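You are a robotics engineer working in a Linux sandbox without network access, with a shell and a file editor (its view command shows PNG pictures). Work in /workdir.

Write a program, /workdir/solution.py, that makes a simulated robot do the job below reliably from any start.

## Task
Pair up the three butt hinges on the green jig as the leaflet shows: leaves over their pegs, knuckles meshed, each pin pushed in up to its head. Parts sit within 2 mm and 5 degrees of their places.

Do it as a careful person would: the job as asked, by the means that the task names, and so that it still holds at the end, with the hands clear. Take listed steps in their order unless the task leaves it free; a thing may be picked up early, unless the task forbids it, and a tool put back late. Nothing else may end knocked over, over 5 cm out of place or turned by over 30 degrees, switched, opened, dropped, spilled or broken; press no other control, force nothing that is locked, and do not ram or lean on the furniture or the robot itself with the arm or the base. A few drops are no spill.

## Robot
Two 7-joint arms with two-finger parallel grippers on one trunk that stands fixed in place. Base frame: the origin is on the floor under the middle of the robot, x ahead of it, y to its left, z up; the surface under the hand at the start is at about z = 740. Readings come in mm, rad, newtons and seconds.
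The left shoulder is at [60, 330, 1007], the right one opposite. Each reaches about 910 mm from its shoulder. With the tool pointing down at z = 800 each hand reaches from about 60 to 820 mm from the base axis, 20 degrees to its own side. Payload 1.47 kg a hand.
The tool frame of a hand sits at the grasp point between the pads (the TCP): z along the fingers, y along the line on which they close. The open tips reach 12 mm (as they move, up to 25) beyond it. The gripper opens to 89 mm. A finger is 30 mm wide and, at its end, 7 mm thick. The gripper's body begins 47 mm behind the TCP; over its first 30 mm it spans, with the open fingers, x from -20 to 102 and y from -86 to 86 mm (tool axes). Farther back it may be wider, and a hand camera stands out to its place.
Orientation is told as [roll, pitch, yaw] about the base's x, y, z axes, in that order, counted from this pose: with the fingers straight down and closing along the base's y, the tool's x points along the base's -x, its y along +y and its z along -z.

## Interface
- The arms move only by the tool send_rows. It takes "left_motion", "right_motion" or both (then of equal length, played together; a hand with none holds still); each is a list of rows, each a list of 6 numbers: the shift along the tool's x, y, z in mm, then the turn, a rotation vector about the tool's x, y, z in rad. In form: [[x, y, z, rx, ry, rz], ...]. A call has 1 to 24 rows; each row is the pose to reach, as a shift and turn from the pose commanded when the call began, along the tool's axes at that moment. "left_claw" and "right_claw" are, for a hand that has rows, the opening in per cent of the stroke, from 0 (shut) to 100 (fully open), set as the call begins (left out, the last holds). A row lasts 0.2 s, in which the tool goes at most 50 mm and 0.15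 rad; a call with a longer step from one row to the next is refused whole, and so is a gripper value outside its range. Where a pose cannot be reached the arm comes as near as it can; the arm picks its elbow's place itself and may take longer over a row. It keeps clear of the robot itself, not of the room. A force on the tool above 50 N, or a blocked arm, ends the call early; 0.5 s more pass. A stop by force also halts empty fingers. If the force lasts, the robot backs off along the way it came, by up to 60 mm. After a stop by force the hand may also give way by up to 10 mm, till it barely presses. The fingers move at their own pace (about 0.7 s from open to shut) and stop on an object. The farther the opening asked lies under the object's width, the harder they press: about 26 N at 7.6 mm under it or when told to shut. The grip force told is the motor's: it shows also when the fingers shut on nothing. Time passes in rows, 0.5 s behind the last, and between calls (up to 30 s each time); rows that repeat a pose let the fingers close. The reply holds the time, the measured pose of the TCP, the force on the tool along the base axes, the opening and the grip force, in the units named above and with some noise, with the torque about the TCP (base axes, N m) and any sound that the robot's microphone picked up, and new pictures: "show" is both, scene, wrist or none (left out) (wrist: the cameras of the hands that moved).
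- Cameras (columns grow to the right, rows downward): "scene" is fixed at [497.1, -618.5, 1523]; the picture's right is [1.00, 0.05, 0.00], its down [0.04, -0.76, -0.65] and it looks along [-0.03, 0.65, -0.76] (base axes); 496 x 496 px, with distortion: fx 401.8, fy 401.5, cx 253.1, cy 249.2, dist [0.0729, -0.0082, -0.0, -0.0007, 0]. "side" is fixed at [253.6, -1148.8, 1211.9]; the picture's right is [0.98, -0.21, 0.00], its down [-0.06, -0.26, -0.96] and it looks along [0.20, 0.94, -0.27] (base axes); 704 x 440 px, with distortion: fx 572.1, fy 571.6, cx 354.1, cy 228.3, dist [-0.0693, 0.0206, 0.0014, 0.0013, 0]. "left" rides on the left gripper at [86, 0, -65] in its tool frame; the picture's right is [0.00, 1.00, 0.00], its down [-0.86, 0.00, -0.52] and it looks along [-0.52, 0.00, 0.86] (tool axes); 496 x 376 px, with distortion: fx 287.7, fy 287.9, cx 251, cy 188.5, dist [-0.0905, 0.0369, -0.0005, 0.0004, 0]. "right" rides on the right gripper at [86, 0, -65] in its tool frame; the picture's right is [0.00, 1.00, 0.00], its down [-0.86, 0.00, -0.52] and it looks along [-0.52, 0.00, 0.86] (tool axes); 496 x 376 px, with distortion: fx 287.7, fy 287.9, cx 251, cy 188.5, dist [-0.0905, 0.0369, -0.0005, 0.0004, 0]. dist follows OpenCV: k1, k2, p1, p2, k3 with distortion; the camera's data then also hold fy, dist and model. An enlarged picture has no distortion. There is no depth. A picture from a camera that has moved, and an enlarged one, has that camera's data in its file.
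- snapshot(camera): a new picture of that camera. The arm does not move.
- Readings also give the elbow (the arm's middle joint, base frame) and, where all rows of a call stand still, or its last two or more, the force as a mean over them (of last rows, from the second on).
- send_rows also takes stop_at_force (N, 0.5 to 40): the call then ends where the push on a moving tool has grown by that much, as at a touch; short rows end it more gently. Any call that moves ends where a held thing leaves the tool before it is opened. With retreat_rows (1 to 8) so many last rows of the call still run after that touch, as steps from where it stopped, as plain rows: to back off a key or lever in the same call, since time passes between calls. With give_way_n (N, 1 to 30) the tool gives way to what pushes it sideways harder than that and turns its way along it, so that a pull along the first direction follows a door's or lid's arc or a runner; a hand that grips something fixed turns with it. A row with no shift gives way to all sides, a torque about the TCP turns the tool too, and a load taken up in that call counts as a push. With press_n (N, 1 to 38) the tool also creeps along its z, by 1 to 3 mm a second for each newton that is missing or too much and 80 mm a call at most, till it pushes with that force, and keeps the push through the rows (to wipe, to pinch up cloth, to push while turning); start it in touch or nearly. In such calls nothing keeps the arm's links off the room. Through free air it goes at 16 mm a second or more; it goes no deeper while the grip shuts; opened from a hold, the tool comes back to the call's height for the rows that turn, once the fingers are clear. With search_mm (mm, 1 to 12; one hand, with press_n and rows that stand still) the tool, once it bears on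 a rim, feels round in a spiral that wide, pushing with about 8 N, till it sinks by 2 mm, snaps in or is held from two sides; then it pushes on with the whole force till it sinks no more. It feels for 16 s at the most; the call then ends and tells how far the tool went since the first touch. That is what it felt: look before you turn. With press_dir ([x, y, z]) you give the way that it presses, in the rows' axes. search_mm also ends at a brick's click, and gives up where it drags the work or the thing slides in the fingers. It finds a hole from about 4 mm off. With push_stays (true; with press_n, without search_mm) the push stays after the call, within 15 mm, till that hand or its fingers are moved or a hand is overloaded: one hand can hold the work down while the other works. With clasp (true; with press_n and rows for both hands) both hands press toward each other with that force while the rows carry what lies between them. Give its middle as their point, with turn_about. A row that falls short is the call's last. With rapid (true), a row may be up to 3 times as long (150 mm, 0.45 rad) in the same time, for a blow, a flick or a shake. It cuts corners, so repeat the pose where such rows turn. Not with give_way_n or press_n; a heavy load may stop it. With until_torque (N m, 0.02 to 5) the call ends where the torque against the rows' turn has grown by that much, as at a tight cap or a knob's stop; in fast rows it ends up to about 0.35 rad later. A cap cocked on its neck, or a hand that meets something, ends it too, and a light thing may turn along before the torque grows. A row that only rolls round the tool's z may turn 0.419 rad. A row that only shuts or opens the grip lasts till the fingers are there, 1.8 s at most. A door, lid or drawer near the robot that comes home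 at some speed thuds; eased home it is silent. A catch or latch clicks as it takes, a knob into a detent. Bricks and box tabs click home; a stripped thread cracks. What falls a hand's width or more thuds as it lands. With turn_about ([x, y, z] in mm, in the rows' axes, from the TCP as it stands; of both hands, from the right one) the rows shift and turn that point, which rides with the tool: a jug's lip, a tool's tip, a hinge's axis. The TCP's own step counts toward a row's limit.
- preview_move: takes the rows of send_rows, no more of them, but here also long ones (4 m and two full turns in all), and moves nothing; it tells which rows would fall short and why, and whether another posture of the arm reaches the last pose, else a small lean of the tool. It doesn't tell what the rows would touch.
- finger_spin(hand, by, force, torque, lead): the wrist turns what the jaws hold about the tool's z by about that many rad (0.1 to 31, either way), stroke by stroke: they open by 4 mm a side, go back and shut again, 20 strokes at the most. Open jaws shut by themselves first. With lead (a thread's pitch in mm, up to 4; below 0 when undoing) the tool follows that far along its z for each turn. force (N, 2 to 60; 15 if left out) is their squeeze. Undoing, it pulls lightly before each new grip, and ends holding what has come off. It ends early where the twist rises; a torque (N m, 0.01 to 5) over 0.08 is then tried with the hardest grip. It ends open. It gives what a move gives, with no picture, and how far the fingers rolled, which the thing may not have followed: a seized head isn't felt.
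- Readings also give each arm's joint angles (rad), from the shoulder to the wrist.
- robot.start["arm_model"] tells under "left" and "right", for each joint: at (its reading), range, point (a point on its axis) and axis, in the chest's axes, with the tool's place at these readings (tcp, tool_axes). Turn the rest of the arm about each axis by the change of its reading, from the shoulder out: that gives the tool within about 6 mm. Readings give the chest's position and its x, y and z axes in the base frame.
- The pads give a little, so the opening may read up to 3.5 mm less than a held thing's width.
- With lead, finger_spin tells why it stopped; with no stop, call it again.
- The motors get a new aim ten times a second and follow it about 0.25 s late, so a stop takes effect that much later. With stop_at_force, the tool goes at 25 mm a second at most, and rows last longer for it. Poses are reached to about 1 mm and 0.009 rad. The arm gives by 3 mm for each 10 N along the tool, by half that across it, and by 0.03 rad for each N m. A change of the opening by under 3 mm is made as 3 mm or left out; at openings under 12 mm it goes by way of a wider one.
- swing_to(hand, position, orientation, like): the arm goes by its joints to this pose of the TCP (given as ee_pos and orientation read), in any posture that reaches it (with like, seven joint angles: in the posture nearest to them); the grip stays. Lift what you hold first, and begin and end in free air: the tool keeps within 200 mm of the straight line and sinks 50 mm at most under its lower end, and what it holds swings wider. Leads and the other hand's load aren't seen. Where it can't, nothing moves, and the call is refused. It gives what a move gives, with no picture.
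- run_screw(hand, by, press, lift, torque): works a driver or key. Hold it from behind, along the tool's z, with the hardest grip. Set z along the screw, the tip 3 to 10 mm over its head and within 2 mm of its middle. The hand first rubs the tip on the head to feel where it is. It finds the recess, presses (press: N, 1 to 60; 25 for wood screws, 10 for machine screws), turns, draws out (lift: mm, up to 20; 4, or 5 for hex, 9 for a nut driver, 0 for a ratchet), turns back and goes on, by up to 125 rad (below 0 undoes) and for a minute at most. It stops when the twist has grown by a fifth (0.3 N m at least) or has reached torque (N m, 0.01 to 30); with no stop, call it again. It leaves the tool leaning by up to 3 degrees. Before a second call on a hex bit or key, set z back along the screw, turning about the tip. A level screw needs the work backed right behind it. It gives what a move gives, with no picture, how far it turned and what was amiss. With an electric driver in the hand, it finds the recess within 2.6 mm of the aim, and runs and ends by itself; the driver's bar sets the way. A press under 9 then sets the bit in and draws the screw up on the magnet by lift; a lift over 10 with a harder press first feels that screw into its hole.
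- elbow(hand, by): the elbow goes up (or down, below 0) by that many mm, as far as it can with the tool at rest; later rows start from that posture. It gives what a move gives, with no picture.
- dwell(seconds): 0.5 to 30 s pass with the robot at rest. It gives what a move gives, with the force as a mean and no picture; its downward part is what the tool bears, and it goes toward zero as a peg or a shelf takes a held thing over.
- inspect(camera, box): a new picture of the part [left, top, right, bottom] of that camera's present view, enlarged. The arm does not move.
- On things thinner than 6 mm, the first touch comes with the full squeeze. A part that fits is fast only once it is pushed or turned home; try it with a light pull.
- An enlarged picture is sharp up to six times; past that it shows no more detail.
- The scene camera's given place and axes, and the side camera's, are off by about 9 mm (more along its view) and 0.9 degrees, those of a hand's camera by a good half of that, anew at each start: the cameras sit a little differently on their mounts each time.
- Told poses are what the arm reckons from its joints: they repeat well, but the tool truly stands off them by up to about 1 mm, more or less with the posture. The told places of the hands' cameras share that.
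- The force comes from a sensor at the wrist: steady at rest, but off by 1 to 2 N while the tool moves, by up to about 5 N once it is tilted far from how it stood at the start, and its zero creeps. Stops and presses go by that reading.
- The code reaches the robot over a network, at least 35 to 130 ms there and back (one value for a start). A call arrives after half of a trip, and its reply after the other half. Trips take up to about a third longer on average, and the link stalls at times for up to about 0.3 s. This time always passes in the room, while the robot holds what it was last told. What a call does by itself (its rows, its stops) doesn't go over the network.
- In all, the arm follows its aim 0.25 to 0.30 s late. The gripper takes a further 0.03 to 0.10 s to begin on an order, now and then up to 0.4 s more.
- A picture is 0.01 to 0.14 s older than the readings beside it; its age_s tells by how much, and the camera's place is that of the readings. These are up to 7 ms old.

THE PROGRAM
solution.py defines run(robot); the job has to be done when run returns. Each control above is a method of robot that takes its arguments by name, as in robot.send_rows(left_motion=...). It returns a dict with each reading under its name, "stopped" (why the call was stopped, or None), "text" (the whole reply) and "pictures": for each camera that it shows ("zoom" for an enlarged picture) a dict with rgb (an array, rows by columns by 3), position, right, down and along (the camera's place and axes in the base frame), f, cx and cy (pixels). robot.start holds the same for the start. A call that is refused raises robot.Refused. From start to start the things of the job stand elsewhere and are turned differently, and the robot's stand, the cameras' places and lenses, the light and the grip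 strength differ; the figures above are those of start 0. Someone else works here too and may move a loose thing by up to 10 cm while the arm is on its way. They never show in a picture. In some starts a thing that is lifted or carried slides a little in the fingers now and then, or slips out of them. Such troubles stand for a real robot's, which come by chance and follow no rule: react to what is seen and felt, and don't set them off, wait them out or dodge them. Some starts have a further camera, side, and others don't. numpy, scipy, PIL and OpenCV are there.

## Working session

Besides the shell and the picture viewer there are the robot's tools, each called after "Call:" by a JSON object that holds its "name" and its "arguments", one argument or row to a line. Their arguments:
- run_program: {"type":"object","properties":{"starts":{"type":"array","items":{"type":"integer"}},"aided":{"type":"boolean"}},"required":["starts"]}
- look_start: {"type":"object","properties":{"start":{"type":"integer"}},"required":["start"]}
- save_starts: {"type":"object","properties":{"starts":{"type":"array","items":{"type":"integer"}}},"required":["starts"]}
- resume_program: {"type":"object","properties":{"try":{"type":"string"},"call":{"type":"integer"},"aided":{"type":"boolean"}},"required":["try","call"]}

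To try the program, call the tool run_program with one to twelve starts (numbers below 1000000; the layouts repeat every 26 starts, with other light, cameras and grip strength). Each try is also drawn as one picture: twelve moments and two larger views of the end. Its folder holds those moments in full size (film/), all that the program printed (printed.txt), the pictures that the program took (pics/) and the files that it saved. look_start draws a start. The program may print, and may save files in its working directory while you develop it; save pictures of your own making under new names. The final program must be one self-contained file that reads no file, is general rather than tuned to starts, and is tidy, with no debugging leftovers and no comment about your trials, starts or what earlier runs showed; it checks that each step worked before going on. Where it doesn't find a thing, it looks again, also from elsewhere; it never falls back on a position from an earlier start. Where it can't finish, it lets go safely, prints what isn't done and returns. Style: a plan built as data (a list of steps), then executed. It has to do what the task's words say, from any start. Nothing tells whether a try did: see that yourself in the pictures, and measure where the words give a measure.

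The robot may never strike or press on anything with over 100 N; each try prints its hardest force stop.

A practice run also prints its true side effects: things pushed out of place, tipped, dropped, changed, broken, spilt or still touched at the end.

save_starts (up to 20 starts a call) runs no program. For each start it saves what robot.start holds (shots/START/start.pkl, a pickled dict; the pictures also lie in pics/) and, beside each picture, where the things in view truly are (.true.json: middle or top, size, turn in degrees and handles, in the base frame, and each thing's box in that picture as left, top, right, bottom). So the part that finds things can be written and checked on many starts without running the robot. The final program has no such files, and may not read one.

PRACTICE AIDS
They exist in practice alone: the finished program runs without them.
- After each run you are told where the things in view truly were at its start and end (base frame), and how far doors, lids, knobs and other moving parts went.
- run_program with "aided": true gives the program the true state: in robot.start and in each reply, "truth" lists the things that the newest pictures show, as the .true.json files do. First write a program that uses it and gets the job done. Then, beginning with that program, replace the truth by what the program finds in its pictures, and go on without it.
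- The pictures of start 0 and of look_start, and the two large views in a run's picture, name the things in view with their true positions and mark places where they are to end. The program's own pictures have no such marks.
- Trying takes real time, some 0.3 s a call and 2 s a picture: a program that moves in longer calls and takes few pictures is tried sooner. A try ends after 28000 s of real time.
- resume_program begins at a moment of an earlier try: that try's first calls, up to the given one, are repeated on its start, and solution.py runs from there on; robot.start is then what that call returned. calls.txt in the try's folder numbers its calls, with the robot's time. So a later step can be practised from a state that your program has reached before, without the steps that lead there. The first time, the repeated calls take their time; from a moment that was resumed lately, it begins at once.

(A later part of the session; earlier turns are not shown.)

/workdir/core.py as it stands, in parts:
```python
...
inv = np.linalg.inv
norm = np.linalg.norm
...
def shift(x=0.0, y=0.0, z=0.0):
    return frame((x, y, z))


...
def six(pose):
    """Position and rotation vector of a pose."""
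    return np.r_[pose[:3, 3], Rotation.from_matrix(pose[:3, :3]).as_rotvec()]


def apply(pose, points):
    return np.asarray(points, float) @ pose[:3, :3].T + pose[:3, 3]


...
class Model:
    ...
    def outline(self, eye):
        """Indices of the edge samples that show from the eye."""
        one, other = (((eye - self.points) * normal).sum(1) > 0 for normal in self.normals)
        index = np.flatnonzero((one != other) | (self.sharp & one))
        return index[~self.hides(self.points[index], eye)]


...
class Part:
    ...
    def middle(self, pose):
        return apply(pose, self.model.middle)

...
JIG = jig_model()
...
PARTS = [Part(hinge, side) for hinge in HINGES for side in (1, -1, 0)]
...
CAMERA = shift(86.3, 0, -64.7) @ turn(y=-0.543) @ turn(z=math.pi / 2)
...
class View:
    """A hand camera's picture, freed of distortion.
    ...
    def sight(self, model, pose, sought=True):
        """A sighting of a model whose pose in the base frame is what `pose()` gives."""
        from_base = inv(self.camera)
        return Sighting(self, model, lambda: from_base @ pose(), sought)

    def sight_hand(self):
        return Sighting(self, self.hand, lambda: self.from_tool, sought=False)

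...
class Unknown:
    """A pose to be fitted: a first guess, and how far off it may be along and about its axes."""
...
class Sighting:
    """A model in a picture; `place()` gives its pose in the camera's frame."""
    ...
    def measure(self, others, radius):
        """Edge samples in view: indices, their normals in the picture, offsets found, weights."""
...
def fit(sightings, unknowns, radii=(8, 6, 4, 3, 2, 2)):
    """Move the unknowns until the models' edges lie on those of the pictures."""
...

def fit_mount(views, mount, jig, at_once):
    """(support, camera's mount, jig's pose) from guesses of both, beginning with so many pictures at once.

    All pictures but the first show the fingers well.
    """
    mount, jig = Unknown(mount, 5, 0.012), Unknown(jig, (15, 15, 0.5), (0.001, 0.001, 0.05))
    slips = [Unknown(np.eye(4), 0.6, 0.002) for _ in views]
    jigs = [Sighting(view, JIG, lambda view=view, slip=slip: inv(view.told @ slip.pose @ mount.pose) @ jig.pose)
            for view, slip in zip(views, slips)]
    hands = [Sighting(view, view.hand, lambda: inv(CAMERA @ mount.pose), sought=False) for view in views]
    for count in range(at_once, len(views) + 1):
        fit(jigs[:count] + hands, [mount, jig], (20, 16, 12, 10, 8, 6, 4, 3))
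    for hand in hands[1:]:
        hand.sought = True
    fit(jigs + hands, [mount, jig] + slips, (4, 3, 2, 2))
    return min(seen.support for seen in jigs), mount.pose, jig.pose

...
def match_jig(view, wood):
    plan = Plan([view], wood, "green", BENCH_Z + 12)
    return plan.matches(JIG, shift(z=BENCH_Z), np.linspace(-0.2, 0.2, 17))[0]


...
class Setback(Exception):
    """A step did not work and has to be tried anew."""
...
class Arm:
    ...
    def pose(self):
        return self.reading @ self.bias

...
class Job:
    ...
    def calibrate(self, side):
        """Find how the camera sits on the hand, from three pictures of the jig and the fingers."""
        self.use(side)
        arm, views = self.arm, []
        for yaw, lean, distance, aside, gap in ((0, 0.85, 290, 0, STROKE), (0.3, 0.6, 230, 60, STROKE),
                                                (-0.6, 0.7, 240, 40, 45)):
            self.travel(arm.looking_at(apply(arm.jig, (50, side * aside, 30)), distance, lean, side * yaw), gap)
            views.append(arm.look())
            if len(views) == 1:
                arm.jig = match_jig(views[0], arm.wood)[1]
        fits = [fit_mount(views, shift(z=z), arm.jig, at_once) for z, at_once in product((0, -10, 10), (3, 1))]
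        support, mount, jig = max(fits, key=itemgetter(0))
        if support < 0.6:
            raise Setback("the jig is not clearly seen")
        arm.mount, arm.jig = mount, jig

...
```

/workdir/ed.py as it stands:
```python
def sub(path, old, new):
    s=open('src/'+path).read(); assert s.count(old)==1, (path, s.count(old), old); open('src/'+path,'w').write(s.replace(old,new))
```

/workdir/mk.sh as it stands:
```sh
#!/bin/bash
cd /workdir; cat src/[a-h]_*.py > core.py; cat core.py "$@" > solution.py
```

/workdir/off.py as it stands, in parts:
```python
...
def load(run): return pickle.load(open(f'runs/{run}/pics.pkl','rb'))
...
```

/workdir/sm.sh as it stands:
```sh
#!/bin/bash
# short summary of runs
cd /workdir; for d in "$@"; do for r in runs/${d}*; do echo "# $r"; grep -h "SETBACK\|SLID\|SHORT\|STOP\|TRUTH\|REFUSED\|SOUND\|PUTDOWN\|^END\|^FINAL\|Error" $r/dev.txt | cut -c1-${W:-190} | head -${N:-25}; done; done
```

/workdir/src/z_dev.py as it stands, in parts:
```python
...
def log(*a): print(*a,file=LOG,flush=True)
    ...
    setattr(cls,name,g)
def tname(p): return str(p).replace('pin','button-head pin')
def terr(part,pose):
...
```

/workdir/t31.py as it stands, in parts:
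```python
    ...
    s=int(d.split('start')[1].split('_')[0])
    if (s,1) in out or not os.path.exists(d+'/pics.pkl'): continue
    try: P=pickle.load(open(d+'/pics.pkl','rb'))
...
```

```bash
cd /workdir && grep -n "class Model" -A62 src/a_geometry.py; grep -n "def match_jig" -A12 src/d_search.py; cat > t32.py <<'E'
import pickle,sys,numpy as np,cv2,time
from core import *
def fmt(v): return '['+' '.join(f'{x:4.1f}' for x in v[:3])+'|'+' '.join(f'{1000*x:3.0f}' for x in v[3:])+']'
C=pickle.load(open('cal.pkl','rb'))
def finger_shifts(views,count=3):
    across=np.arange(-13.5,14,0.75)
    shifts,scores=np.array(list(product(across,across,np.arange(-14,15,2)))),0
    for view in views:
        index=view.hand.outline(CAMERA[:3,3])[::3]
        points=apply(inv(CAMERA),view.hand.points[index])
        along=view.pixels(points+0.01*view.hand.tangents[index]@CAMERA[:3,:3])-view.pixels(points)
        normals=along[:,::-1]*(-1,1)/norm(along,axis=1,keepdims=True)
        light=cv2.GaussianBlur(np.log(view.image.mean(2)+20),(0,0),1.2)
        slopes=np.dstack(np.gradient(light)[::-1])
        pixels=view.pixels((points-shifts[:,None]).reshape(-1,3)).reshape(len(shifts),-1,2).astype(np.float32)
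        scores=scores+np.sqrt(abs((cv2.remap(slopes,pixels,None,cv2.INTER_LINEAR)*normals).sum(2))).mean(1)
    out=[]
    for _ in range(count):
        b=scores.argmax(); out.append((scores[b],shifts[b])); scores[norm((shifts-shifts[b])*(1,1,.4),axis=1)<2]=0
    return out
if __name__=='__main__':
  for (s,side),c in sorted(C.items()):
    views=[View(p['pic'],p['gap'],np.eye(4)) for p in c['ps']]
    t=time.time(); F=finger_shifts(views[1:]); t=time.time()-t
    line=''
    for sc,sh in F[:2]:
        m=Unknown(shift(*sh),5,0.012); hs=[Sighting(v,v.hand,lambda: inv(CAMERA@m.pose)) for v in views[1:]]
        fit(hs,[m],(3,3,2,2)); line+=f' {sc:.2f} {np.mean([h.support for h in hs]):.2f} '+(fmt(six(m.pose)) if not line else '')
    old=''
    if c['mount'] is not None:
        hs=[Sighting(v,v.hand,lambda: inv(CAMERA@c['mount'])) for v in views[1:]]
        for h in hs: h.measure(hs,2)
        old=f"old {np.mean([h.support for h in hs]):.2f} {fmt(six(c['mount']))}"
    print(f'{s:2d} {side:2d}',line,old)
  print(t)
E
python t32.py
```

```text
119:class Model:
120-    """Convex bodies and the sampled edges by which a picture shows them.
121-
122-    `rims` are circles (middle, axis, side they face, radius); `bulk` are
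123-    bodies that hide things but whose own edges are not looked for. `cue` tells how
124-    an edge shows: as a step in colour, as one in hue alone (where highlights would be
125-    false edges) or as a ridge. A `slim` model is placed by its axis and its ends.
126-    """
127-
128-    def __init__(self, bodies, rims=(), bulk=(), spacing=1.5, cue="colour", slim=False):
129-        self.cue = cue
130-        self.solids = [Solid(corners) for corners in bodies]
131-        lines = [edge for solid in self.solids for edge in solid.edges()]
132-        self.solids += [Solid(corners) for corners in bulk]
133-        for middle, axis, side, radius in rims:
134-            circle, normal = lathe(middle, axis, [(0, radius)]), side * np.eye(3)[axis]
135-            lines += [(a, b, normal, normal) for a, b in zip(circle, np.roll(circle, 1, 0))]
136-        rows = []
137-        for a, b, one, other in lines:
138-            length = norm(b - a)
139-            count = math.ceil(length / spacing)
140-            sharp = one is other or (one @ other < 0.7 and cue == "colour")
141-            rows += [np.r_[a + (b - a) * (i + 0.5) / count, (b - a) / length, one, other, sharp,
142-                           math.sqrt(length / count / spacing)] for i in range(count)]
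143-        rows = np.array(rows)
144-        self.points, self.tangents, *self.normals = np.hsplit(rows[:, :12], 4)
145-        self.sharp, self.weights = rows[:, 12] > 0, rows[:, 13]
146-        self.anchors = self.points * (1, 0, 0) if slim else self.points
147-        self.corners = np.vstack([solid.corners for solid in self.solids])
148-        self.middle = (self.corners.min(0) + self.corners.max(0)) / 2
149-        self.radius = norm(self.corners - self.middle, axis=1).max()
150-
151-    def hides(self, points, eye):
152-        return np.any([solid.hides(points, eye) for solid in self.solids], axis=0)
153-
154-    def distance(self, other, pose):
155-        """How near the edges and corners of another model, placed in this one's frame, come to it."""
156-        points = apply(pose, np.vstack([other.points, other.corners]))
157-        return min(solid.distance(points) for solid in self.solids)
158-
159-    def outline(self, eye):
160-        """Indices of the edge samples that show from the eye."""
161-        one, other = (((eye - self.points) * normal).sum(1) > 0 for normal in self.normals)
162-        index = np.flatnonzero((one != other) | (self.sharp & one))
163-        return index[~self.hides(self.points[index], eye)]
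164-
165-
166-def underside(model, pose):
167-    """Height of a model's lowest corner."""
168-    return apply(pose, model.corners)[:, 2].min()
169-
170-
171-# ---------------------------------------------------------------- the things of the job
172-
173-BENCH_Z = 740.0
174-RAIL_HEIGHT = 22.0      # the racks hold the parts so high above the bench
175-BLOCK_HEIGHT = 34.0     # the jig's blocks carry the leaves so high
176-PEG_HEIGHT = 6.6
177-PLATE = 3.0             # thickness of a leaf
178-KNUCKLE = 6.0           # radius of a knuckle, and the height of its bore
179-SHANK, HEAD = 3.0, 6.5  # radii of a pin
180-HEAD_LENGTH = 13.0
181-
74:def match_jig(view, wood):
75-    plan = Plan([view], wood, "green", BENCH_Z + 12)
76-    return plan.matches(JIG, shift(z=BENCH_Z), np.linspace(-0.2, 0.2, 17))[0]
77-
78-
79-def match_part(views, wood, part, rest, count=1, cells=560, known=()):
80-    plan = Plan(views, wood, part.hinge.finish, apply(rest, part.model.points)[:, 2].mean(), cells, known)
81-    return plan.matches(part.model, rest, count=count)
82-
83-
84-def sticking_out(view, pin, seat):
85-    """How far something that differs from the bench on both sides reaches out from the mouth of a pin's hinge."""
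86-    reach = np.arange(1.0, pin.hinge.length + 25)
 0 -1  0.44 0.64 [-0.7 -1.4 -5.5| -5   3  -9] 0.37 0.42  old 0.69 [-1.0 -1.7 -5.4| -7   4 -13]
 0  1  0.41 0.58 [ 2.2 -1.1  0.5|  0   2   0] 0.34 0.39  old 0.56 [ 3.2 -2.4  0.3| -7  -6  -4]
 1 -1  0.46 0.58 [ 3.4  4.9 -6.6| 15   3  -2] 0.38 0.59  old 0.68 [ 3.7  3.2 -6.0| -0   1  -4]
 1  1  0.44 0.54 [ 0.5  4.1 -12.3| 13  10  -1] 0.38 0.36  old 0.56 [ 0.7  3.0 -12.1|  5   8  -5]
 2 -1  0.45 0.69 [ 2.2  0.2 -10.1|  2   5  -3] 0.40 0.54  old 0.67 [ 2.1  0.5 -10.2|  4   5  -1]
 2  1  0.41 0.66 [ 4.5  3.2 -4.4| 11  -1   1] 0.35 0.45  old 0.64 [ 4.3  1.9 -4.4| -5   1   2]
 3 -1  0.43 0.72 [ 4.3  0.6  2.1|  3  -1  -7] 0.37 0.40  old 0.73 [ 4.3  0.6  2.1|  3  -2  -7]
 3  1  0.45 0.58 [ 1.3  4.9 -4.1|  8  10   0] 0.36 0.56  old 0.53 [ 2.5  3.3 -4.1| -3   0  -4]
 4 -1  0.42 0.60 [ 2.0  0.2  3.1| 10  -7  -4] 0.37 0.50  old 0.78 [ 1.0 -1.3  3.2| -3   2  -4]
 4  1  0.36 0.75 [-4.0 -4.2  9.7|  6   7   2] 0.31 0.65  old 0.83 [-3.6 -4.4  9.5|  5   3   3]
 5 -1  0.38 0.56 [-1.3 -1.5  3.3|  8   1   5] 0.33 0.56  old 0.64 [-0.3 -2.2  3.4|  1  -6   8]
 5  1  0.43 0.70 [ 3.3  1.4  1.6|  6  -2   6] 0.37 0.43  old 0.48 [ 3.4  0.5  1.1| -1  -1   6]
 6 -1  0.42 0.58 [ 1.6  0.4  1.1| 13  -3  -4] 0.36 0.48  old 0.69 [ 1.2 -1.0  1.3| -1   1  -3]
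 6  1  0.45 0.68 [ 1.3 -4.0 -4.4|  2   1  -2] 0.38 0.47  old 0.85 [ 1.6 -5.2 -4.0|-10  -2  -3]
 7 -1  0.38 0.58 [ 3.1  6.8 -4.6|  7  -1   4] 0.35 0.45  old 0.61 [ 2.4  5.5 -4.2| -5   5   5]
 7  1  0.40 0.74 [-3.1 -4.0  0.2| -3   2  -0] 0.36 0.64  old 0.80 [-3.2 -5.8  2.5|-10   4   3]
 8 -1  0.44 0.44 [ 0.6  7.2 -11.8|  3   2   1] 0.39 0.40  old 0.46 [ 0.9  5.2 -10.7| -7   2   8]
 8  1  0.34 0.73 [-1.0 -2.5 11.4|  5  -4   8] 0.29 0.47  old 0.76 [-0.8 -3.1 11.7| -2  -5   9]
 9 -1  0.41 0.74 [ 3.8 -0.6  7.7| -2   1   3] 0.36 0.43  old 0.66 [ 4.1 -0.0  6.5| -4  -1   6]
 9  1  0.45 0.68 [ 1.9  1.3 -2.8|  7 -10   4] 0.38 0.66  old 0.74 [ 1.2  0.2 -3.2| -5  -4   6]
10 -1  0.38 0.56 [ 1.2 -2.9  1.8|  3  -1  -6] 0.32 0.43  old 0.48 [ 1.5 -4.5  1.3| -6  -4  -3]
10  1  0.39 0.63 [-4.7 -1.5  3.6|  7   4  -3] 0.34 0.61  old 0.80 [-4.0 -2.4  3.5| -1  -3  -6]
11 -1  0.44 0.48 [ 0.9  3.4 -4.1| 14  -1   1] 0.37 0.57  old 0.48 [ 0.1  1.0 -2.9|-10   5   2]
11  1  0.41 0.74 [ 0.5  2.0  7.9| -4   3  -2] 0.36 0.56  old 0.35 [ 1.4  0.4  7.1| -7  -1 -13]
12 -1  0.39 0.57 [-4.8 -0.7 -5.7|  1   4   2] 0.35 0.39  old 0.60 [-4.4 -0.6 -5.7|  3   2   6]
12  1  0.41 0.64 [-1.0 -5.7 -6.7| -1   2   2] 0.36 0.34  old 0.75 [-1.9 -6.7 -6.6| -9   9   5]
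27 -1  0.38 0.63 [ 5.8 -2.9  0.1|  5   2  -1] 0.32 0.50  old 0.67 [ 5.8 -4.4  0.8|-10   2  -0]
27  1  0.43 0.61 [-1.8  4.7 -3.7|  3  10  -4] 0.38 0.46  old 0.41 [-0.3  1.7 -2.5|-10   2  -7]
28 -1  0.42 0.68 [-3.4  1.8  1.6| 12  -5  -1] 0.36 0.43  old 0.61 [-3.7  1.9  1.8| 12  -2   1]
28  1  0.42 0.52 [ 2.9  2.2 -3.8| -1  -6  -0] 0.37 0.42  old 0.53 [ 3.0  2.3 -4.2| -0  -7  -0]
29 -1  0.47 0.73 [-2.8  1.4 -8.1|  6   4  -6] 0.42 0.53  old 0.67 [-2.9  2.6 -9.0| 13   6  -5]
29  1  0.40 0.73 [-1.6 -3.4  1.4| -4   0  -1] 0.36 0.44  old 0.70 [-1.7 -3.1  0.8| -0   1   1]
30 -1  0.40 0.47 [-1.5  2.8  5.5|  7 -10  -4] 0.37 0.48  old 0.51 [-2.1  2.4  5.6|  2  -3  -4]
30  1  0.39 0.82 [ 2.4 -6.0  0.7| -3   0   5] 0.32 0.47  old 0.83 [ 2.1 -6.1  0.8| -6   2   4]
31 -1  0.44 0.58 [-1.5 -0.8 -4.4| 11  -2  -4] 0.36 0.42  old 0.51 [ 0.1 -0.4 -5.2|  4 -10   2]
31  1  0.46 0.64 [ 2.0  1.3 -10.7|  8  -5   0] 0.40 0.49  old 0.55 [ 1.8 -0.3 -11.1| -1  -3  -3]
33 -1  0.45 0.69 [ 0.1 -1.5 -11.7| -3  -2   3] 0.41 0.40  old 0.73 [-0.7 -2.0 -11.3| -6   4   0]
33  1  0.44 0.72 [ 3.0 -1.4 -3.9|  2   1  -3] 0.37 0.49  old 0.43 [ 3.6 -1.6 -4.1|  5  -3 -11]
34 -1  0.42 0.54 [ 0.9  3.6 -3.1| 24  12  -5] 0.36 0.55  old 0.66 [ 1.4  1.4 -3.0|  5   9  -5]
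34  1  0.46 0.71 [-6.8  0.9 -2.1| -3   2  -2] 0.41 0.57  old 0.50 [-6.2  0.7 -3.0| -4  -2  -6]
35 -1  0.40 0.76 [ 4.7  1.8  4.0|  5   1   2] 0.35 0.58  old 0.76 [ 5.1  1.7  4.1|  5  -2   5]
35  1  0.43 0.60 [ 1.8  3.4  1.8|  6  -1  -1] 0.38 0.50  old 0.72 [ 1.5  1.9  3.7| -0   7   5]
36 -1  0.39 0.61 [-1.9 -4.0 -3.3|  2   8  -8] 0.32 0.45  old 0.68 [-2.0 -4.3 -3.1|  0   9  -9]
36  1  0.45 0.72 [ 4.6  2.5 -4.4|  5   2   2] 0.37 0.47  old 0.54 [ 5.2  1.8 -4.7|  2  -2   0]
52 -1  0.42 0.76 [ 1.6 -5.8 -3.7| -5  -3  -3] 0.38 0.51  old 0.33 [ 3.9 -3.2 -1.9| -5  -4  21]
52  1  0.35 0.61 [-5.3 -5.0  5.4|  8   8  -3] 0.31 0.50  old 0.77 [-4.5 -5.7  5.0|  1   2  -2]
53 -1  0.44 0.65 [ 2.7  2.2 -10.6|  0  -6   1] 0.38 0.45  old 0.70 [ 1.8  1.4 -11.0| -6   2   3]
53  1  0.45 0.80 [-4.8 -4.2 -5.8| -2  10   1] 0.39 0.50  old 0.53 [-4.5 -5.0 -6.6| -4   7  -6]
54 -1  0.45 0.66 [ 1.9  4.2 -12.0|  5 -10   2] 0.39 0.49  old 0.68 [ 1.1  2.7 -11.5| -8  -4   2]
54  1  0.42 0.64 [ 1.3  1.0 -3.8|  2   2  -7] 0.38 0.49  old 0.61 [ 1.9  1.3 -4.5|  4  -3 -11]
57 -1  0.39 0.62 [ 1.7  0.8  3.7|  9   2  -7] 0.34 0.41  old 0.61 [ 1.4  0.4  4.0|  3   4  -8]
57  1  0.41 0.66 [ 7.1 -6.2 -10.5|  8   2  -1] 0.35 0.55  old 0.49 [ 7.6 -5.3 -11.0|  7   2   4]
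59 -1  0.44 0.53 [-1.2  5.8 -0.2|  8  -2   0] 0.37 0.59  old 0.46 [-1.4  3.1  2.0| -6  -3   0]
59  1  0.43 0.70 [-6.8  1.5 -6.5|  2  -0   4] 0.40 0.39  old 0.74 [-6.4  0.9 -5.4|  5  -4   6]
0.5118348598480225
```

```bash
cd /workdir && cat > t33.py <<'E'
import pickle,sys,numpy as np,cv2,time
from core import *
from t32 import finger_shifts,fmt,C
def tname(p): return str(p).replace('pin','button-head pin')
def newfit(views,sh,wood,slip,jz=.5):
    mount=Unknown(shift(*sh),5,.012)
    hands=[Sighting(v,v.hand,lambda: inv(CAMERA@mount.pose),sought=False) for v in views]
    for h in hands[1:]: h.sought=True
    fit(hands[1:],[mount],(3,2))
    views[0].camera=views[0].told@mount.pose
    jig=Unknown(match_jig(views[0],wood)[1],(15,15,jz),(.001,.001,.05))
    views[0].camera=views[0].told
    slips=[Unknown(np.eye(4),*slip) for _ in views]
    jigs=[Sighting(v,JIG,lambda v=v,s=s: inv(v.told@s.pose@mount.pose)@jig.pose) for v,s in zip(views,slips)]
    for h in hands: h.sought=False
    fit(jigs+hands,[jig]+slips,(12,10,8,6,4,3))
    for h in hands[1:]: h.sought=True
    fit(jigs+hands,[mount,jig]+slips,(3,3,2,2))
    return min(s.support for s in jigs),np.mean([h.support for h in hands[1:]]),mount.pose,jig.pose
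def errors(P,side,mount):
    out=[]
    for p in P:
        if p['who']!='grasp' or p['side']!=side or not p['truth']: continue
        # the part nearest the tool
        T={t['name']:t for t in p['truth']}
        c=[(norm(np.array(T[tname(q)]['centre'])-p['pose'][:3,3]),i) for i,q in enumerate(PARTS) if tname(q) in T and i in p['lies']]
        if not c: continue
        q=PARTS[min(c)[1]]; t=T[tname(q)]; lie=p['lies'][min(c)[1]]
        if abs(t['centre'][2]-(765 if q.is_pin else 768))>1.5: continue
        lie=shift(*(np.array(t['centre'])-q.middle(lie)))@lie
        v=View(p['pic'],p['gap'],mount); u=Unknown(lie,(2,2,1.2),(.01,.01,.03)); s=v.sight(q.model,lambda:u.pose)
        fit([s,v.sight_hand()],[u],(8,6,4,3,2,2))
        if s.support>.5: out.append(q.middle(u.pose)-t['centre'])
    return np.array(out).reshape(-1,3)
R={}
for (s,side),c in sorted(C.items()):
    P=pickle.load(open(c['run']+'/pics.pkl','rb'))
    views=[View(p['pic'],p['gap'],np.eye(4)) for p in c['ps']]
    sh=finger_shifts(views[1:],1)[0][1]; line=''
    ms={'old':c['mount']}
    for name,slip in (('A',(.6,.002)),('B',(1,.005)),('C',(1,.002))):
        js,hs,m,j=newfit(views,sh,c['ps'][0]['wood'],slip); ms[name]=m
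        line+=f' {name} {js:.2f} {hs:.2f}'+(fmt(six(m))+f" dj {(j-c['jig'])[:3,3].round(1)}" if name=='A' else '')
        R.setdefault('h'+name,[]).append(hs)
    for k,m in ms.items():
        e=errors(P,side,m); R.setdefault(k,[]).append(e)
    print(f'{s:2d} {side:2d}',line,flush=True) if s in (52,11,27,33,53,8,59,0) else 0
for k in ('old','A','B','C'):
    e=np.vstack(R[k]); print(k,len(e),'mean',e.mean(0).round(2),'sd',e.std(0).round(2),'max',abs(e).max(0).round(1), np.percentile(R.get('h'+k,[0]),[0,10,50]).round(2))
E
time python t33.py
```

```text
 0 -1  A 0.89 0.67[-0.9 -1.7 -5.4| -7   4 -11] dj [0. 0. 0.] B 0.89 0.67 C 0.89 0.67
 0  1  A 0.82 0.58[ 2.9 -1.7  0.7| -5  -4   1] dj [-0.4  0.1 -0.3] B 0.82 0.59 C 0.82 0.58
 8 -1  A 0.77 0.44[ 0.8  6.2 -11.4| -7   0   1] dj [-1.2 -0.   0.4] B 0.77 0.44 C 0.78 0.43
 8  1  A 0.79 0.75[-0.8 -3.1 11.7| -2  -5   9] dj [ 0. -0.  0.] B 0.79 0.75 C 0.79 0.76
11 -1  A 0.83 0.47[ 0.4  1.2 -3.0| -9   3   0] dj [-0.1  0.1  0.1] B 0.83 0.46 C 0.83 0.46
11  1  A 0.87 0.73[ 0.7  1.7  8.0| -6   2  -1] dj [-1.3  0.7 -0.7] B 0.88 0.73 C 0.87 0.73
27 -1  A 0.78 0.67[ 5.8 -4.3  0.7| -9   2   0] dj [0.1 0.  0. ] B 0.78 0.68 C 0.78 0.67
27  1  A 0.82 0.57[-1.3  3.5 -3.3|-10   5  -5] dj [-1.7  0.7  0.4] B 0.82 0.60 C 0.82 0.58
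33 -1  A 0.89 0.72[-0.6 -1.8 -11.6| -5   3   1] dj [-0.   0.   0.2] B 0.89 0.73 C 0.89 0.72
33  1  A 0.89 0.74[ 3.1 -1.3 -3.9|  4   1  -3] dj [-0.7  0.2 -0.1] B 0.89 0.74 C 0.89 0.75
52 -1  A 0.89 0.76[ 1.8 -6.1 -3.5| -8  -5  -2] dj [0.8 1.2 1.2] B 0.90 0.76 C 0.90 0.76
52  1  A 0.85 0.63[-4.6 -5.6  5.4|  1   4  -1] dj [-0.1  0.  -0.2] B 0.84 0.64 C 0.85 0.64
53 -1  A 0.85 0.71[ 2.0  1.6 -10.7| -5   0   1] dj [ 0.1  0.1 -0.1] B 0.85 0.71 C 0.85 0.71
53  1  A 0.86 0.81[-4.7 -4.4 -5.8| -3  10   1] dj [-0.6  0.2 -0.5] B 0.86 0.81 C 0.86 0.81
59 -1  A 0.88 0.55[-1.0  4.5  0.4| -6  -3   1] dj [-1.4 -0.4  0.9] B 0.88 0.55 C 0.88 0.56
59  1  A 0.88 0.73[-6.5  1.7 -6.7|  3  -3   4] dj [-1.1  0.1  0.7] B 0.87 0.73 C 0.88 0.73
old 223 mean [ 0.05 -0.1  -0.36] sd [0.78 0.82 0.63] max [2.4 3.2 1.9] [0. 0. 0.]
A 218 mean [-0.05 -0.11 -0.39] sd [0.6  0.69 0.74] max [1.7 2.3 2.5] [0.44 0.54 0.68]
B 218 mean [-0.03 -0.11 -0.39] sd [0.6  0.69 0.75] max [1.7 2.2 2.5] [0.44 0.54 0.68]
C 218 mean [-0.05 -0.11 -0.39] sd [0.6  0.69 0.74] max [1.7 2.3 2.5] [0.43 0.54 0.68]
real	3m46.249s
user	4m19.706s
sys	0m16.694s
```

```bash
cd /workdir && cp -r src old/src_049 && python - <<'E'
from ed import sub
s=open('src/c_vision.py').read()
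i=s.index('def fit_mount')
s=s[:i]+'''def shift_by_fingers(views):
    """The camera's shift on its mount that best lays the fingers' outlines on the edges of some pictures."""
    shifts = np.array(list(product(np.arange(-15, 15.1, 0.75), repeat=2)))
    layers = [np.c_[shifts, np.full(len(shifts), z)] for z in range(-22, 23, 2)]
    scores = np.zeros((len(layers), len(shifts)))
    for view in views:
        index = view.hand.outline(CAMERA[:3, 3])[::3]
        points = apply(inv(CAMERA), view.hand.points[index])
        along = view.pixels(points + 0.01 * view.hand.tangents[index] @ CAMERA[:3, :3]) - view.pixels(points)
        normals = along[:, ::-1] * (-1, 1) / norm(along, axis=1, keepdims=True)
        slopes = np.dstack(np.gradient(cv2.GaussianBlur(np.log(view.image.mean(2) + 20), (0, 0), 1.2))[::-1])
        for layer, score in zip(layers, scores):
            pixels = view.pixels((points - layer[:, None]).reshape(-1, 3)).reshape(len(layer), -1, 2)
            across = (cv2.remap(slopes, pixels.astype(np.float32), None, cv2.INTER_LINEAR) * normals).sum(2)
            score += np.sqrt(abs(across)).mean(1)
    return shift(*np.vstack(layers)[scores.argmax()])


def fit_mount(views, jig):
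    """(support of the fingers, that of the jig, camera's mount, jig's pose) from pictures of both.

    All pictures but the first show the fingers well.
    """
    mount, jig = Unknown(shift_by_fingers(views[1:]), 5, 0.012), Unknown(jig, (15, 15, 0.5), (0.001, 0.001, 0.05))
    slips = [Unknown(np.eye(4), 0.6, 0.002) for _ in views]
    jigs = [Sighting(view, JIG, lambda view=view, slip=slip: inv(view.told @ slip.pose @ mount.pose) @ jig.pose)
            for view, slip in zip(views, slips)]
    hands = [Sighting(view, view.hand, lambda: inv(CAMERA @ mount.pose), view is not views[0]) for view in views]
    fit(hands, [mount], (3, 2))
    fit(jigs + hands, [jig], (20, 16, 12, 10, 8, 6))
    fit(jigs + hands, [jig] + slips, (6, 4, 3))
    fit(jigs + hands, [mount, jig] + slips, (3, 3, 2, 2))
    return np.mean([seen.support for seen in hands[1:]]), min(seen.support for seen in jigs), mount.pose, jig.pose
'''
open('src/c_vision.py','w').write(s)
sub('g_job.py','''        fits = [fit_mount(views, shift(z=z), arm.jig, at_once) for z, at_once in product((0, -10, 10), (3, 1))]
        support, mount, jig = max(fits, key=itemgetter(0))
        if support < 0.6:
            raise Setback("the jig is not clearly seen")
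''','''        fingers_support, jig_support, mount, jig = fit_mount(views, arm.jig)
        if fingers_support < 0.33 or jig_support < 0.6:
            raise Setback("the fingers and the jig are not clearly seen")
''')
E
./mk.sh src/z_dev.py; cat > t34.py <<'E'
import pickle,sys,numpy as np,cv2,time
from core import *
from t32 import fmt,C
rng=np.random.default_rng(1); H=[];J=[]
for (s,side),c in sorted(C.items()):
    views=[View(p['pic'],p['gap'],np.eye(4)) for p in c['ps']]
    t=time.time(); g=match_jig(views[0],c['ps'][0]['wood'])[1]; h,j,m,jig=fit_mount(views,g); t=time.time()-t
    H.append(h);J.append(j)
    if h<.5 or j<.78 or norm((jig-c['jig'])[:3,3])>2 or norm((g-jig)[:3,3])>9: print(s,side,f'{h:.2f} {j:.2f}',fmt(six(m)),(jig-c['jig'])[:3,3].round(1),'guess',(g-jig)[:3,3].round(1))
print(np.percentile(H,[0,10,50]),np.percentile(J,[0,10,50]),t)
E
time python t34.py
```

```text
1 1 0.54 0.79 [ 0.6  3.2 -11.9|  6  10  -0] [-0.2  0.  -0.1] guess [ 2.7 11.1  0.6]
2 -1 0.68 0.84 [ 2.2  0.3 -10.2|  3   4  -3] [-0.  0.  0.] guess [-1.   9.3 -0.1]
7 -1 0.60 0.75 [ 2.5  5.7 -4.3| -4   4   4] [-0.1  0.1  0.1] guess [ 6.6  3.3 -0.2]
8 -1 0.43 0.76 [ 0.7  6.2 -11.4| -6   1   1] [-1.2 -0.1  0.4] guess [ 9.3 -2.9 -0.3]
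11 -1 0.47 0.84 [ 0.4  1.2 -3.0| -9   3   0] [-0.1  0.1  0.1] guess [ 4.8  0.1 -0.1]
30 -1 0.46 0.82 [-2.4  2.4  5.7|  2  -3  -7] [-0.1  0.1 -0.1] guess [ 2.3 -4.1 -0. ]
54 -1 0.66 0.85 [ 1.1  2.8 -11.6| -7  -4   1] [-0.   0.   0.1] guess [ 7.2 -6.1 -0.1]
59 1 0.73 0.40 [-6.7  1.8 -6.7|  4  -1   4] [-0.9 -7.4  0.5] guess [ 0.8 -3.  -0.1]
[0.43280607 0.54194607 0.67832839] [0.39838361 0.79687454 0.85796763] 2.1308176517486572
real	1m46.270s
user	2m49.013s
sys	0m0.582s
```

```bash
cd /workdir && python - <<'E'
from ed import sub
sub('c_vision.py','''def fit_mount(views, jig):
    """(support of the fingers, that of the jig, camera's mount, jig's pose) from pictures of both.

    All pictures but the first show the fingers well.
    """
    mount, jig = Unknown(shift_by_fingers(views[1:]), 5, 0.012), Unknown(jig, (15, 15, 0.5), (0.001, 0.001, 0.05))
''','''def fit_mount(views, mount, jig, reach):
    """(support of the jig, that of the fingers, camera's mount, jig's pose) from guesses of the last two.

    The jig's edges are looked for up to `reach` pixels off. All pictures but the first show the fingers well.
    """
    mount, jig = Unknown(mount, 5, 0.012), Unknown(jig, (15, 15, 0.5), (0.001, 0.001, 0.05))
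''')
sub('c_vision.py','''    fit(jigs + hands, [jig], (20, 16, 12, 10, 8, 6))
''','''    fit(jigs + hands, [jig], np.geomspace(reach, 5, 6).round())
''')
sub('c_vision.py','''    fit(jigs + hands, [jig] + slips, (6, 4, 3))
''','''    fit(jigs + hands, [jig] + slips, (4, 3))
''')
sub('c_vision.py','''    return np.mean([seen.support for seen in hands[1:]]), min(seen.support for seen in jigs), mount.pose, jig.pose
''','''    return min(seen.support for seen in jigs), np.mean([seen.support for seen in hands[1:]]), mount.pose, jig.pose
''')
sub('g_job.py','''        fingers_support, jig_support, mount, jig = fit_mount(views, arm.jig)
        if fingers_support < 0.33 or jig_support < 0.6:
''','''        guess = shift_by_fingers(views[1:])
        fits = [fit_mount(views, guess, arm.jig, reach) for reach in (6, 12, 20)]
        jig_support, fingers_support, mount, jig = max(fits, key=itemgetter(0))
        if jig_support < 0.6 or fingers_support < 0.33:
''')
E
./mk.sh src/z_dev.py; cat > t34.py <<'E'
import pickle,sys,numpy as np,cv2,time
from core import *
from t32 import fmt,C
rng=np.random.default_rng(1); H=[];J=[];K=[]
for (s,side),c in sorted(C.items()):
    views=[View(p['pic'],p['gap'],np.eye(4)) for p in c['ps']]
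    t=time.time(); g=match_jig(views[0],c['ps'][0]['wood'])[1]; g0=shift_by_fingers(views[1:]); F=[fit_mount(views,g0,g,r) for r in (6,12,20)]; j,h,m,jig=max(F,key=itemgetter(0)); t=time.time()-t
    H.append(h);J.append(j); K.append([f[0]>j-.05 for f in F])
    if h<.5 or j<.78 or norm((jig-c['jig'])[:3,3])>2 or sum(K[-1])<3: print(s,side,f'{h:.2f} {j:.2f}',K[-1],fmt(six(m)),(jig-c['jig'])[:3,3].round(1),'guess',(g-jig)[:3,3].round(1))
print(np.percentile(H,[0,10,50]),np.percentile(J,[0,10,50]),t,np.mean(K,0))
E
time python t34.py | sed 's/np.True_/T/g;s/np.False_/F/g'
```

```text
1 1 0.54 0.79 [F, F, T] [ 0.6  3.2 -11.9|  6  10  -0] [-0.3  0.  -0.1] guess [ 2.7 11.1  0.6]
2 -1 0.68 0.84 [F, T, T] [ 2.2  0.3 -10.2|  3   4  -3] [-0.  0.  0.] guess [-1.   9.3 -0.1]
4 1 0.83 0.86 [F, T, T] [-3.7 -4.3  9.5|  6   4   3] [-0. -0. -0.] guess [-6.2 -2.5  0.8]
7 -1 0.60 0.74 [T, T, T] [ 2.5  5.7 -4.3| -4   4   4] [-0.1  0.1  0.1] guess [ 6.6  3.3 -0.2]
8 -1 0.44 0.77 [F, T, T] [ 0.7  6.2 -11.4| -6   1   1] [-1.2 -0.1  0.4] guess [ 9.3 -2.9 -0.4]
11 -1 0.47 0.84 [T, T, T] [ 0.4  1.3 -3.0| -9   3   0] [-0.1  0.1  0.1] guess [ 4.8  0.1 -0.1]
12 -1 0.58 0.83 [F, T, T] [-4.6 -0.5 -5.8|  3   2   5] [-0.1 -0.   0. ] guess [-1.  -6.7  0.1]
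27 -1 0.67 0.78 [F, T, T] [ 5.8 -4.2  0.7| -9   2   0] [0.  0.1 0. ] guess [-1.   6.8 -0.5]
30 -1 0.47 0.82 [T, T, T] [-2.4  2.4  5.7|  2  -3  -7] [-0.1  0.1 -0.1] guess [ 2.3 -4.1 -0. ]
33 1 0.75 0.89 [F, T, T] [ 3.1 -1.3 -3.9|  4   1  -3] [-0.7  0.2 -0.1] guess [-2.1  7.7  0.5]
34 1 0.76 0.88 [F, T, T] [-6.3  0.9 -2.2| -3  -2  -2] [-0.1  0.2 -0.5] guess [ 0.5 -8.   0.8]
52 1 0.63 0.85 [F, T, T] [-4.6 -5.6  5.4|  1   4  -1] [-0.1  0.  -0.2] guess [-6.8 -3.3  0.8]
54 -1 0.65 0.86 [F, T, T] [ 1.3  2.9 -11.6| -6  -6   1] [0.  0.3 0. ] guess [ 7.2 -6.3 -0.1]
57 1 0.70 0.83 [F, T, T] [ 7.2 -6.5 -10.4|  6   2   0] [ 1.1  0.1 -0.3] guess [-7.5  0.7  0.6]
59 -1 0.55 0.88 [F, T, T] [-1.0  4.5  0.4| -6  -3   1] [-1.4 -0.4  0.9] guess [ 7.  -2.1 -0.9]
59 1 0.73 0.40 [T, T, T] [-6.8  1.7 -6.6|  3  -1   3] [-1.  -9.4  0.3] guess [ 1.  -1.   0.2]
[0.4385223  0.54155236 0.67857729] [0.40296177 0.79627394 0.85921966] 3.291037082672119 [0.77777778 0.98148148 1.        ]
real	2m49.950s
user	4m22.498s
sys	0m0.522s
```

```bash
cd /workdir && W=170 ./sm.sh 049_start59 049_start53 049_start54; grep -h "HELD" runs/049_start5[349]/dev.txt | cut -c1-140 | sed -n 1,200p | awk 'NR%1==0' | grep -c .; grep -A45 "== push the black pin" runs/049_start59/dev.txt | grep -v "^   f\|CROSS" | cut -c1-170 | head -70
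```

```text
# runs/049_start59
   SLIDE c72 carry_low steel two-knuckle leaf [ 0.1 -0.2 -3.7] tilt 0 -> 6 at [714.0, 172.0, 805.0] gap 44.0
  HELD c73 [-0.3 1.2 -1.7|51 64 29] sups 93 66 52 truth-est [-1.8 -0.4  0. ] yaw -1 tilt 6 SLID
   TRUTH c122 steel button-head pin [697.0, 188.0, 780.0] -90.0 -> [706.0, 188.0, 780.0] -90.0 tilt 11
   c123 push_home r [628.4 189.8 793. ] err [-4.2 1.4 -0.0|-3 -7 1] F [-1.7, -0.7, 1.2] gap 0.0 stopped in row 5 (right hand): the force on the tool changed by as much as
   TRUTH c221 brass button-head pin [691.0, 90.0, 780.0] -90.0 -> [699.0, 90.0, 780.0] -90.0 tilt 11
   c222 push_home r [628.5  91.  792.8] err [-3.7 0.8 0.1|-1 -6 -3] F [-1.5, 0.2, 0.3] gap 0.0 stopped in row 6 (right hand): the force on the tool changed by as much as 
   SLIDE c297 carry_low black button-head pin [-40.5 -71.2 -49.9] tilt 11 -> 141 at [631.0, -193.0, 758.0] gap 0.0
   STOP c297 send_rows stopped in row 7 (right hand): the held thing left the tool; the commanded pose is now the measured one
   c297 carry_low r [ 625.8 -126.   827.6] err [64.8 -117.7 -0.7|58 3 -66] F [-0.8, -0.6, 0.5] gap 0.0 stopped in row 7 (right hand): the held thing left the tool; the co
   TRUTH c298 black button-head pin [631.0, -193.0, 758.0] -61.0 -> [656.0, -220.0, 745.0] -44.0 tilt 124
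SETBACK c298 push the black pin in up to its head : Setback it slipped out of the fingers 
  PUTDOWN at (439 -0 747 h0 p-3 r0) yaw 3.14 lean -0.00 roll -0.00
   SLIDE c328 carry_high black button-head pin [  -1.5   -6.8 -143. ] tilt 118 -> 121 at [478.0, -21.0, 745.0] gap 0.0
   STOP c328 swing_to stopped (right hand): the held thing left the tool; the commanded pose is now the measured one
   SOUND ['heard: thud']
SETBACK c329 push the black pin in up to its head : Setback it slipped out of the fingers 
   TRUTH c370 black button-head pin [684.0, -8.0, 780.0] 90.0 -> [693.0, -8.0, 780.0] 90.0 tilt 124
END calls 386 t 558.1 cpu 51
FINAL 1.8 1.9 1.9 2.0 2.1 2.0 2.1 2.2 1.2
# runs/049_start53
   TRUTH c119 steel button-head pin [697.0, 88.0, 780.0] -90.0 -> [704.0, 88.0, 780.0] -90.0 tilt 11
   TRUTH c120 steel button-head pin [704.0, 88.0, 780.0] -90.0 -> [708.0, 88.0, 780.0] -90.0 tilt 11
   TRUTH c215 brass button-head pin [691.0, -10.0, 780.0] -90.0 -> [699.0, -10.0, 780.0] -90.0 tilt 11
   c216 push_home r [627.3 -10.6 792. ] err [-3.2 -0.6 -0.1|-4 -4 -1] F [-0.7, 0.0, 0.1] gap 0.0 stopped in row 7 (right hand): the force on the tool changed by as much a
   SLIDE c237 carry black three-knuckle leaf [ 1.8 14.6 -3.4] tilt 1 -> 0 at [557.0, 235.0, 768.0] gap 0.0
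   STOP c237 send_rows stopped in row 1 (left hand): the held thing left the tool; the commanded pose is now the measured one
   c237 carry_low l [556.4 226.6 800.6] err [1.1 -0.5 -27.0|-2 5 1] F [0.0, -0.4, 2.3] gap 0.0 stopped in row 1 (left hand): the held thing left the tool; the commanded p
SETBACK c238 lay the black three-knuckle leaf over its pegs : Setback it slipped out of the fingers 
   TRUTH c333 black button-head pin [685.0, -108.0, 780.0] -90.0 -> [693.0, -108.0, 780.0] -90.0 tilt 12
   c334 push_home r [ 628.1 -107.1  791.4] err [-3.1 1.1 0.1|-7 2 -1] F [-0.6, 0.1, 0.5] gap 0.0 stopped in row 7 (right hand): the force on the tool changed by as much a
END calls 349 t 528.6 cpu 52
FINAL 0.8 0.8 1.0 0.7 0.7 1.0 0.7 0.7 1.0
# runs/049_start54
  HELD c101 [5.3 -0.4 -0.2|3 9 13] sups 61 58 68 truth-est [-5.   0.8  0.4] yaw 0 tilt 11 SLID
  HELD c104 [-4.2 -0.2 -0.1|5 -4 5] sups 85 89 84 truth-est [-1.4  0.2 -0.1] yaw 0 tilt 11 SLID
   TRUTH c122 steel button-head pin [647.0, 88.0, 780.0] -90.0 -> [655.0, 88.0, 780.0] -90.0 tilt 11
   TRUTH c218 brass button-head pin [641.0, -10.0, 780.0] -90.0 -> [649.0, -10.0, 780.0] -90.0 tilt 11
   TRUTH c314 black button-head pin [634.0, -108.0, 780.0] -90.0 -> [642.0, -108.0, 780.0] -90.0 tilt 11
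   c315 push_home r [ 577.6 -109.   793.7] err [-3.0 -0.5 0.4|3 -2 7] F [-0.8, -0.5, 1.1] gap 0.0 stopped in row 6 (right hand): the force on the tool changed by as much 
END calls 330 t 492.2 cpu 45
FINAL 0.5 0.5 0.7 0.9 0.6 0.6 0.7 0.8 0.8
57
== push the black pin in up to its head call 281 t 403.1
  RECOG c288 black pin q 0.92 v2 (714 -251 764 h10 p-0 r-0) truth-est [-2.  -0.2  0.7] yaw -0 tilt 11
  GRIP right fitting_grip yaw 0.18 lean 0.75 roll -0.00 width 13 spare 10 ease 1.00
   c293 grasp r [ 697.  -254.4  784.1] err [0.5 -0.4 0.3|-1 0 0] F [-1.0, -0.5, 0.7] gap 22.4  
   c294 gap 12.7 F [-1.2, -0.2, 0.8] 
   SLIDE c297 carry_low black button-head pin [-40.5 -71.2 -49.9] tilt 11 -> 141 at [631.0, -193.0, 758.0] gap 0.0
   STOP c297 send_rows stopped in row 7 (right hand): the held thing left the tool; the commanded pose is now the measured one
   c297 carry_low r [ 625.8 -126.   827.6] err [64.8 -117.7 -0.7|58 3 -66] F [-0.8, -0.6, 0.5] gap 0.0 stopped in row 7 (right hand): the held thing left the tool; the co
   TRUTH c298 black button-head pin [631.0, -193.0, 758.0] -61.0 -> [656.0, -220.0, 745.0] -44.0 tilt 124
   c298 gap 22.8 F [-0.9, -0.3, 0.7] 
SETBACK c298 push the black pin in up to its head : Setback it slipped out of the fingers 
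== push the black pin in up to its head call 298 t 424.0
  RECOG c305 black pin q 1.01 v2 (678 -196 747 h-130 p-3 r0) truth-est [-1.7 -0.  -0.7] yaw 176 tilt 124
  RECOG c311 black pin q 1.02 v2 (678 -196 746 h-130 p-3 r0) truth-est [-1.9 -0.1  0.5] yaw 176 tilt 124
  RECOG c317 black pin q 0.96 v4 (677 -196 747 h-130 p-3 r0) truth-est [-1.6  0.1 -0.5] yaw 176 tilt 124
  GRIP right fitting_grip None
  GRIP left fitting_grip None
  GRIP right righting_grip yaw 0.87 lean -0.00 roll -0.00 width 6 spare 10 ease 1.00
   c323 grasp r [ 664.1 -212.   767.2] err [0.4 0.2 1.6|-3 -1 3] F [-1.3, -0.2, 2.8] gap 15.5  
   c324 gap 5.6 F [-1.3, 0.4, 3.5] 
  PUTDOWN at (439 -0 747 h0 p-3 r0) yaw 3.14 lean -0.00 roll -0.00
   SLIDE c328 carry_high black button-head pin [  -1.5   -6.8 -143. ] tilt 118 -> 121 at [478.0, -21.0, 745.0] gap 0.0
   STOP c328 swing_to stopped (right hand): the held thing left the tool; the commanded pose is now the measured one
   SOUND ['heard: thud']
   c329 gap 16.0 F [-0.3, -0.2, 0.4] 
SETBACK c329 push the black pin in up to its head : Setback it slipped out of the fingers 
== push the black pin in up to its head call 329 t 469.9
  RECOG c335 black pin q 0.96 v2 (452 -5 747 h-30 p-3 r0) truth-est [-1.1 -0.9 -0.7] yaw 176 tilt 121
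  RECOG c341 black pin q 0.91 v4 (452 -5 748 h-30 p-2 r0) truth-est [-1.3 -0.6 -1.5] yaw 176 tilt 121
  GRIP right fitting_grip yaw -0.51 lean 0.71 roll -0.00 width 13 spare 10 ease 1.00
   c346 grasp r [442.1   0.6 770.3] err [0.3 0.2 1.1|3 -1 -1] F [-1.5, -1.0, 2.7] gap 22.4  
   c347 gap 12.7 F [-0.9, 0.2, 3.0] 
  HELD c353 [0.6 0.6 -1.1|3 -16 -9] sups 93 79 72 truth-est [-1.8 -0.5  0.9] yaw 180 tilt 128 
  HELD c356 [0.1 0.0 1.5|2 24 1] sups 94 89 84 truth-est [-1.4 -0.1 -0.1] yaw 178 tilt 128 
   c357 enter_pin r [584.6  -7.9 804.1] err [0.2 0.0 0.3|3 -6 2] F [-1.3, 0.4, -0.1] gap 12.7  
   c358 enter_pin r [640.9  -7.8 803.7] err [-0.5 0.1 -0.2|-1 -3 -4] F [-0.9, -0.5, 0.2] gap 12.7  
   c360 gap 23.7 F [-1.5, 0.0, 0.7] 
  SEAT c365 black three-knuckle leaf [0.2 -0.2 -0.2|-30 -13 5] truth-est [-1.9 -0.4 -0. ] yaw -0 tilt 0
  SEAT c365 black two-knuckle leaf [-1.2 0.2 1.7|11 -8 5] truth-est [-2.  -0.4 -0.1] yaw -0 tilt 0
  SEAT c365 black pin [-10.8 -0.0 0.0|0 0 0] truth-est [-12.9  -0.4  -0. ] yaw 180 tilt 127
   c369 push_home r [611.9  -7.2 792.8] err [0.4 0.5 0.0|1 1 -2] F [-0.6, -0.1, 0.5] gap 0.0  
   TRUTH c370 black button-head pin [684.0, -8.0, 780.0] 90.0 -> [693.0, -8.0, 780.0] 90.0 tilt 124
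   c370 push_home r [626.2  -7.7 793.1] err [-0.0 0.0 0.3|-2 0 5] F [-0.5, -0.3, 0.4] gap 0.0  
   c371 push_home r [629.5  -8.  791.3] err [-2.8 -0.3 -1.4|-1 -6 -2] F [-5.2, -1.2, 1.0] gap 0.0  
  SEAT c376 black three-knuckle leaf [-0.5 -0.9 2.2|-51 -15 12] truth-est [-1.8 -0.3 -0.3] yaw 1 tilt 0
  SEAT c376 black two-knuckle leaf [-1.0 0.4 1.8|13 -0 -1] truth-est [-2.  -0.1 -0.5] yaw -0 tilt 0
  SEAT c376 black pin [0.4 -0.2 -0.0|-0 0 0] truth-est [-0.8 -0.2 -0.4] yaw 180 tilt 124
== inspect the steel hinge call 376 t 543.8
  SEAT c380 steel three-knuckle leaf [0.2 0.1 -0.3|7 -3 6] truth-est [-2.5 -0.2 -0.1] yaw 0 tilt 0
  SEAT c380 steel two-knuckle leaf [0.5 -0.1 -1.1|-1 -8 1] truth-est [-2.5 -0.2 -0.3] yaw -0 tilt 0
```

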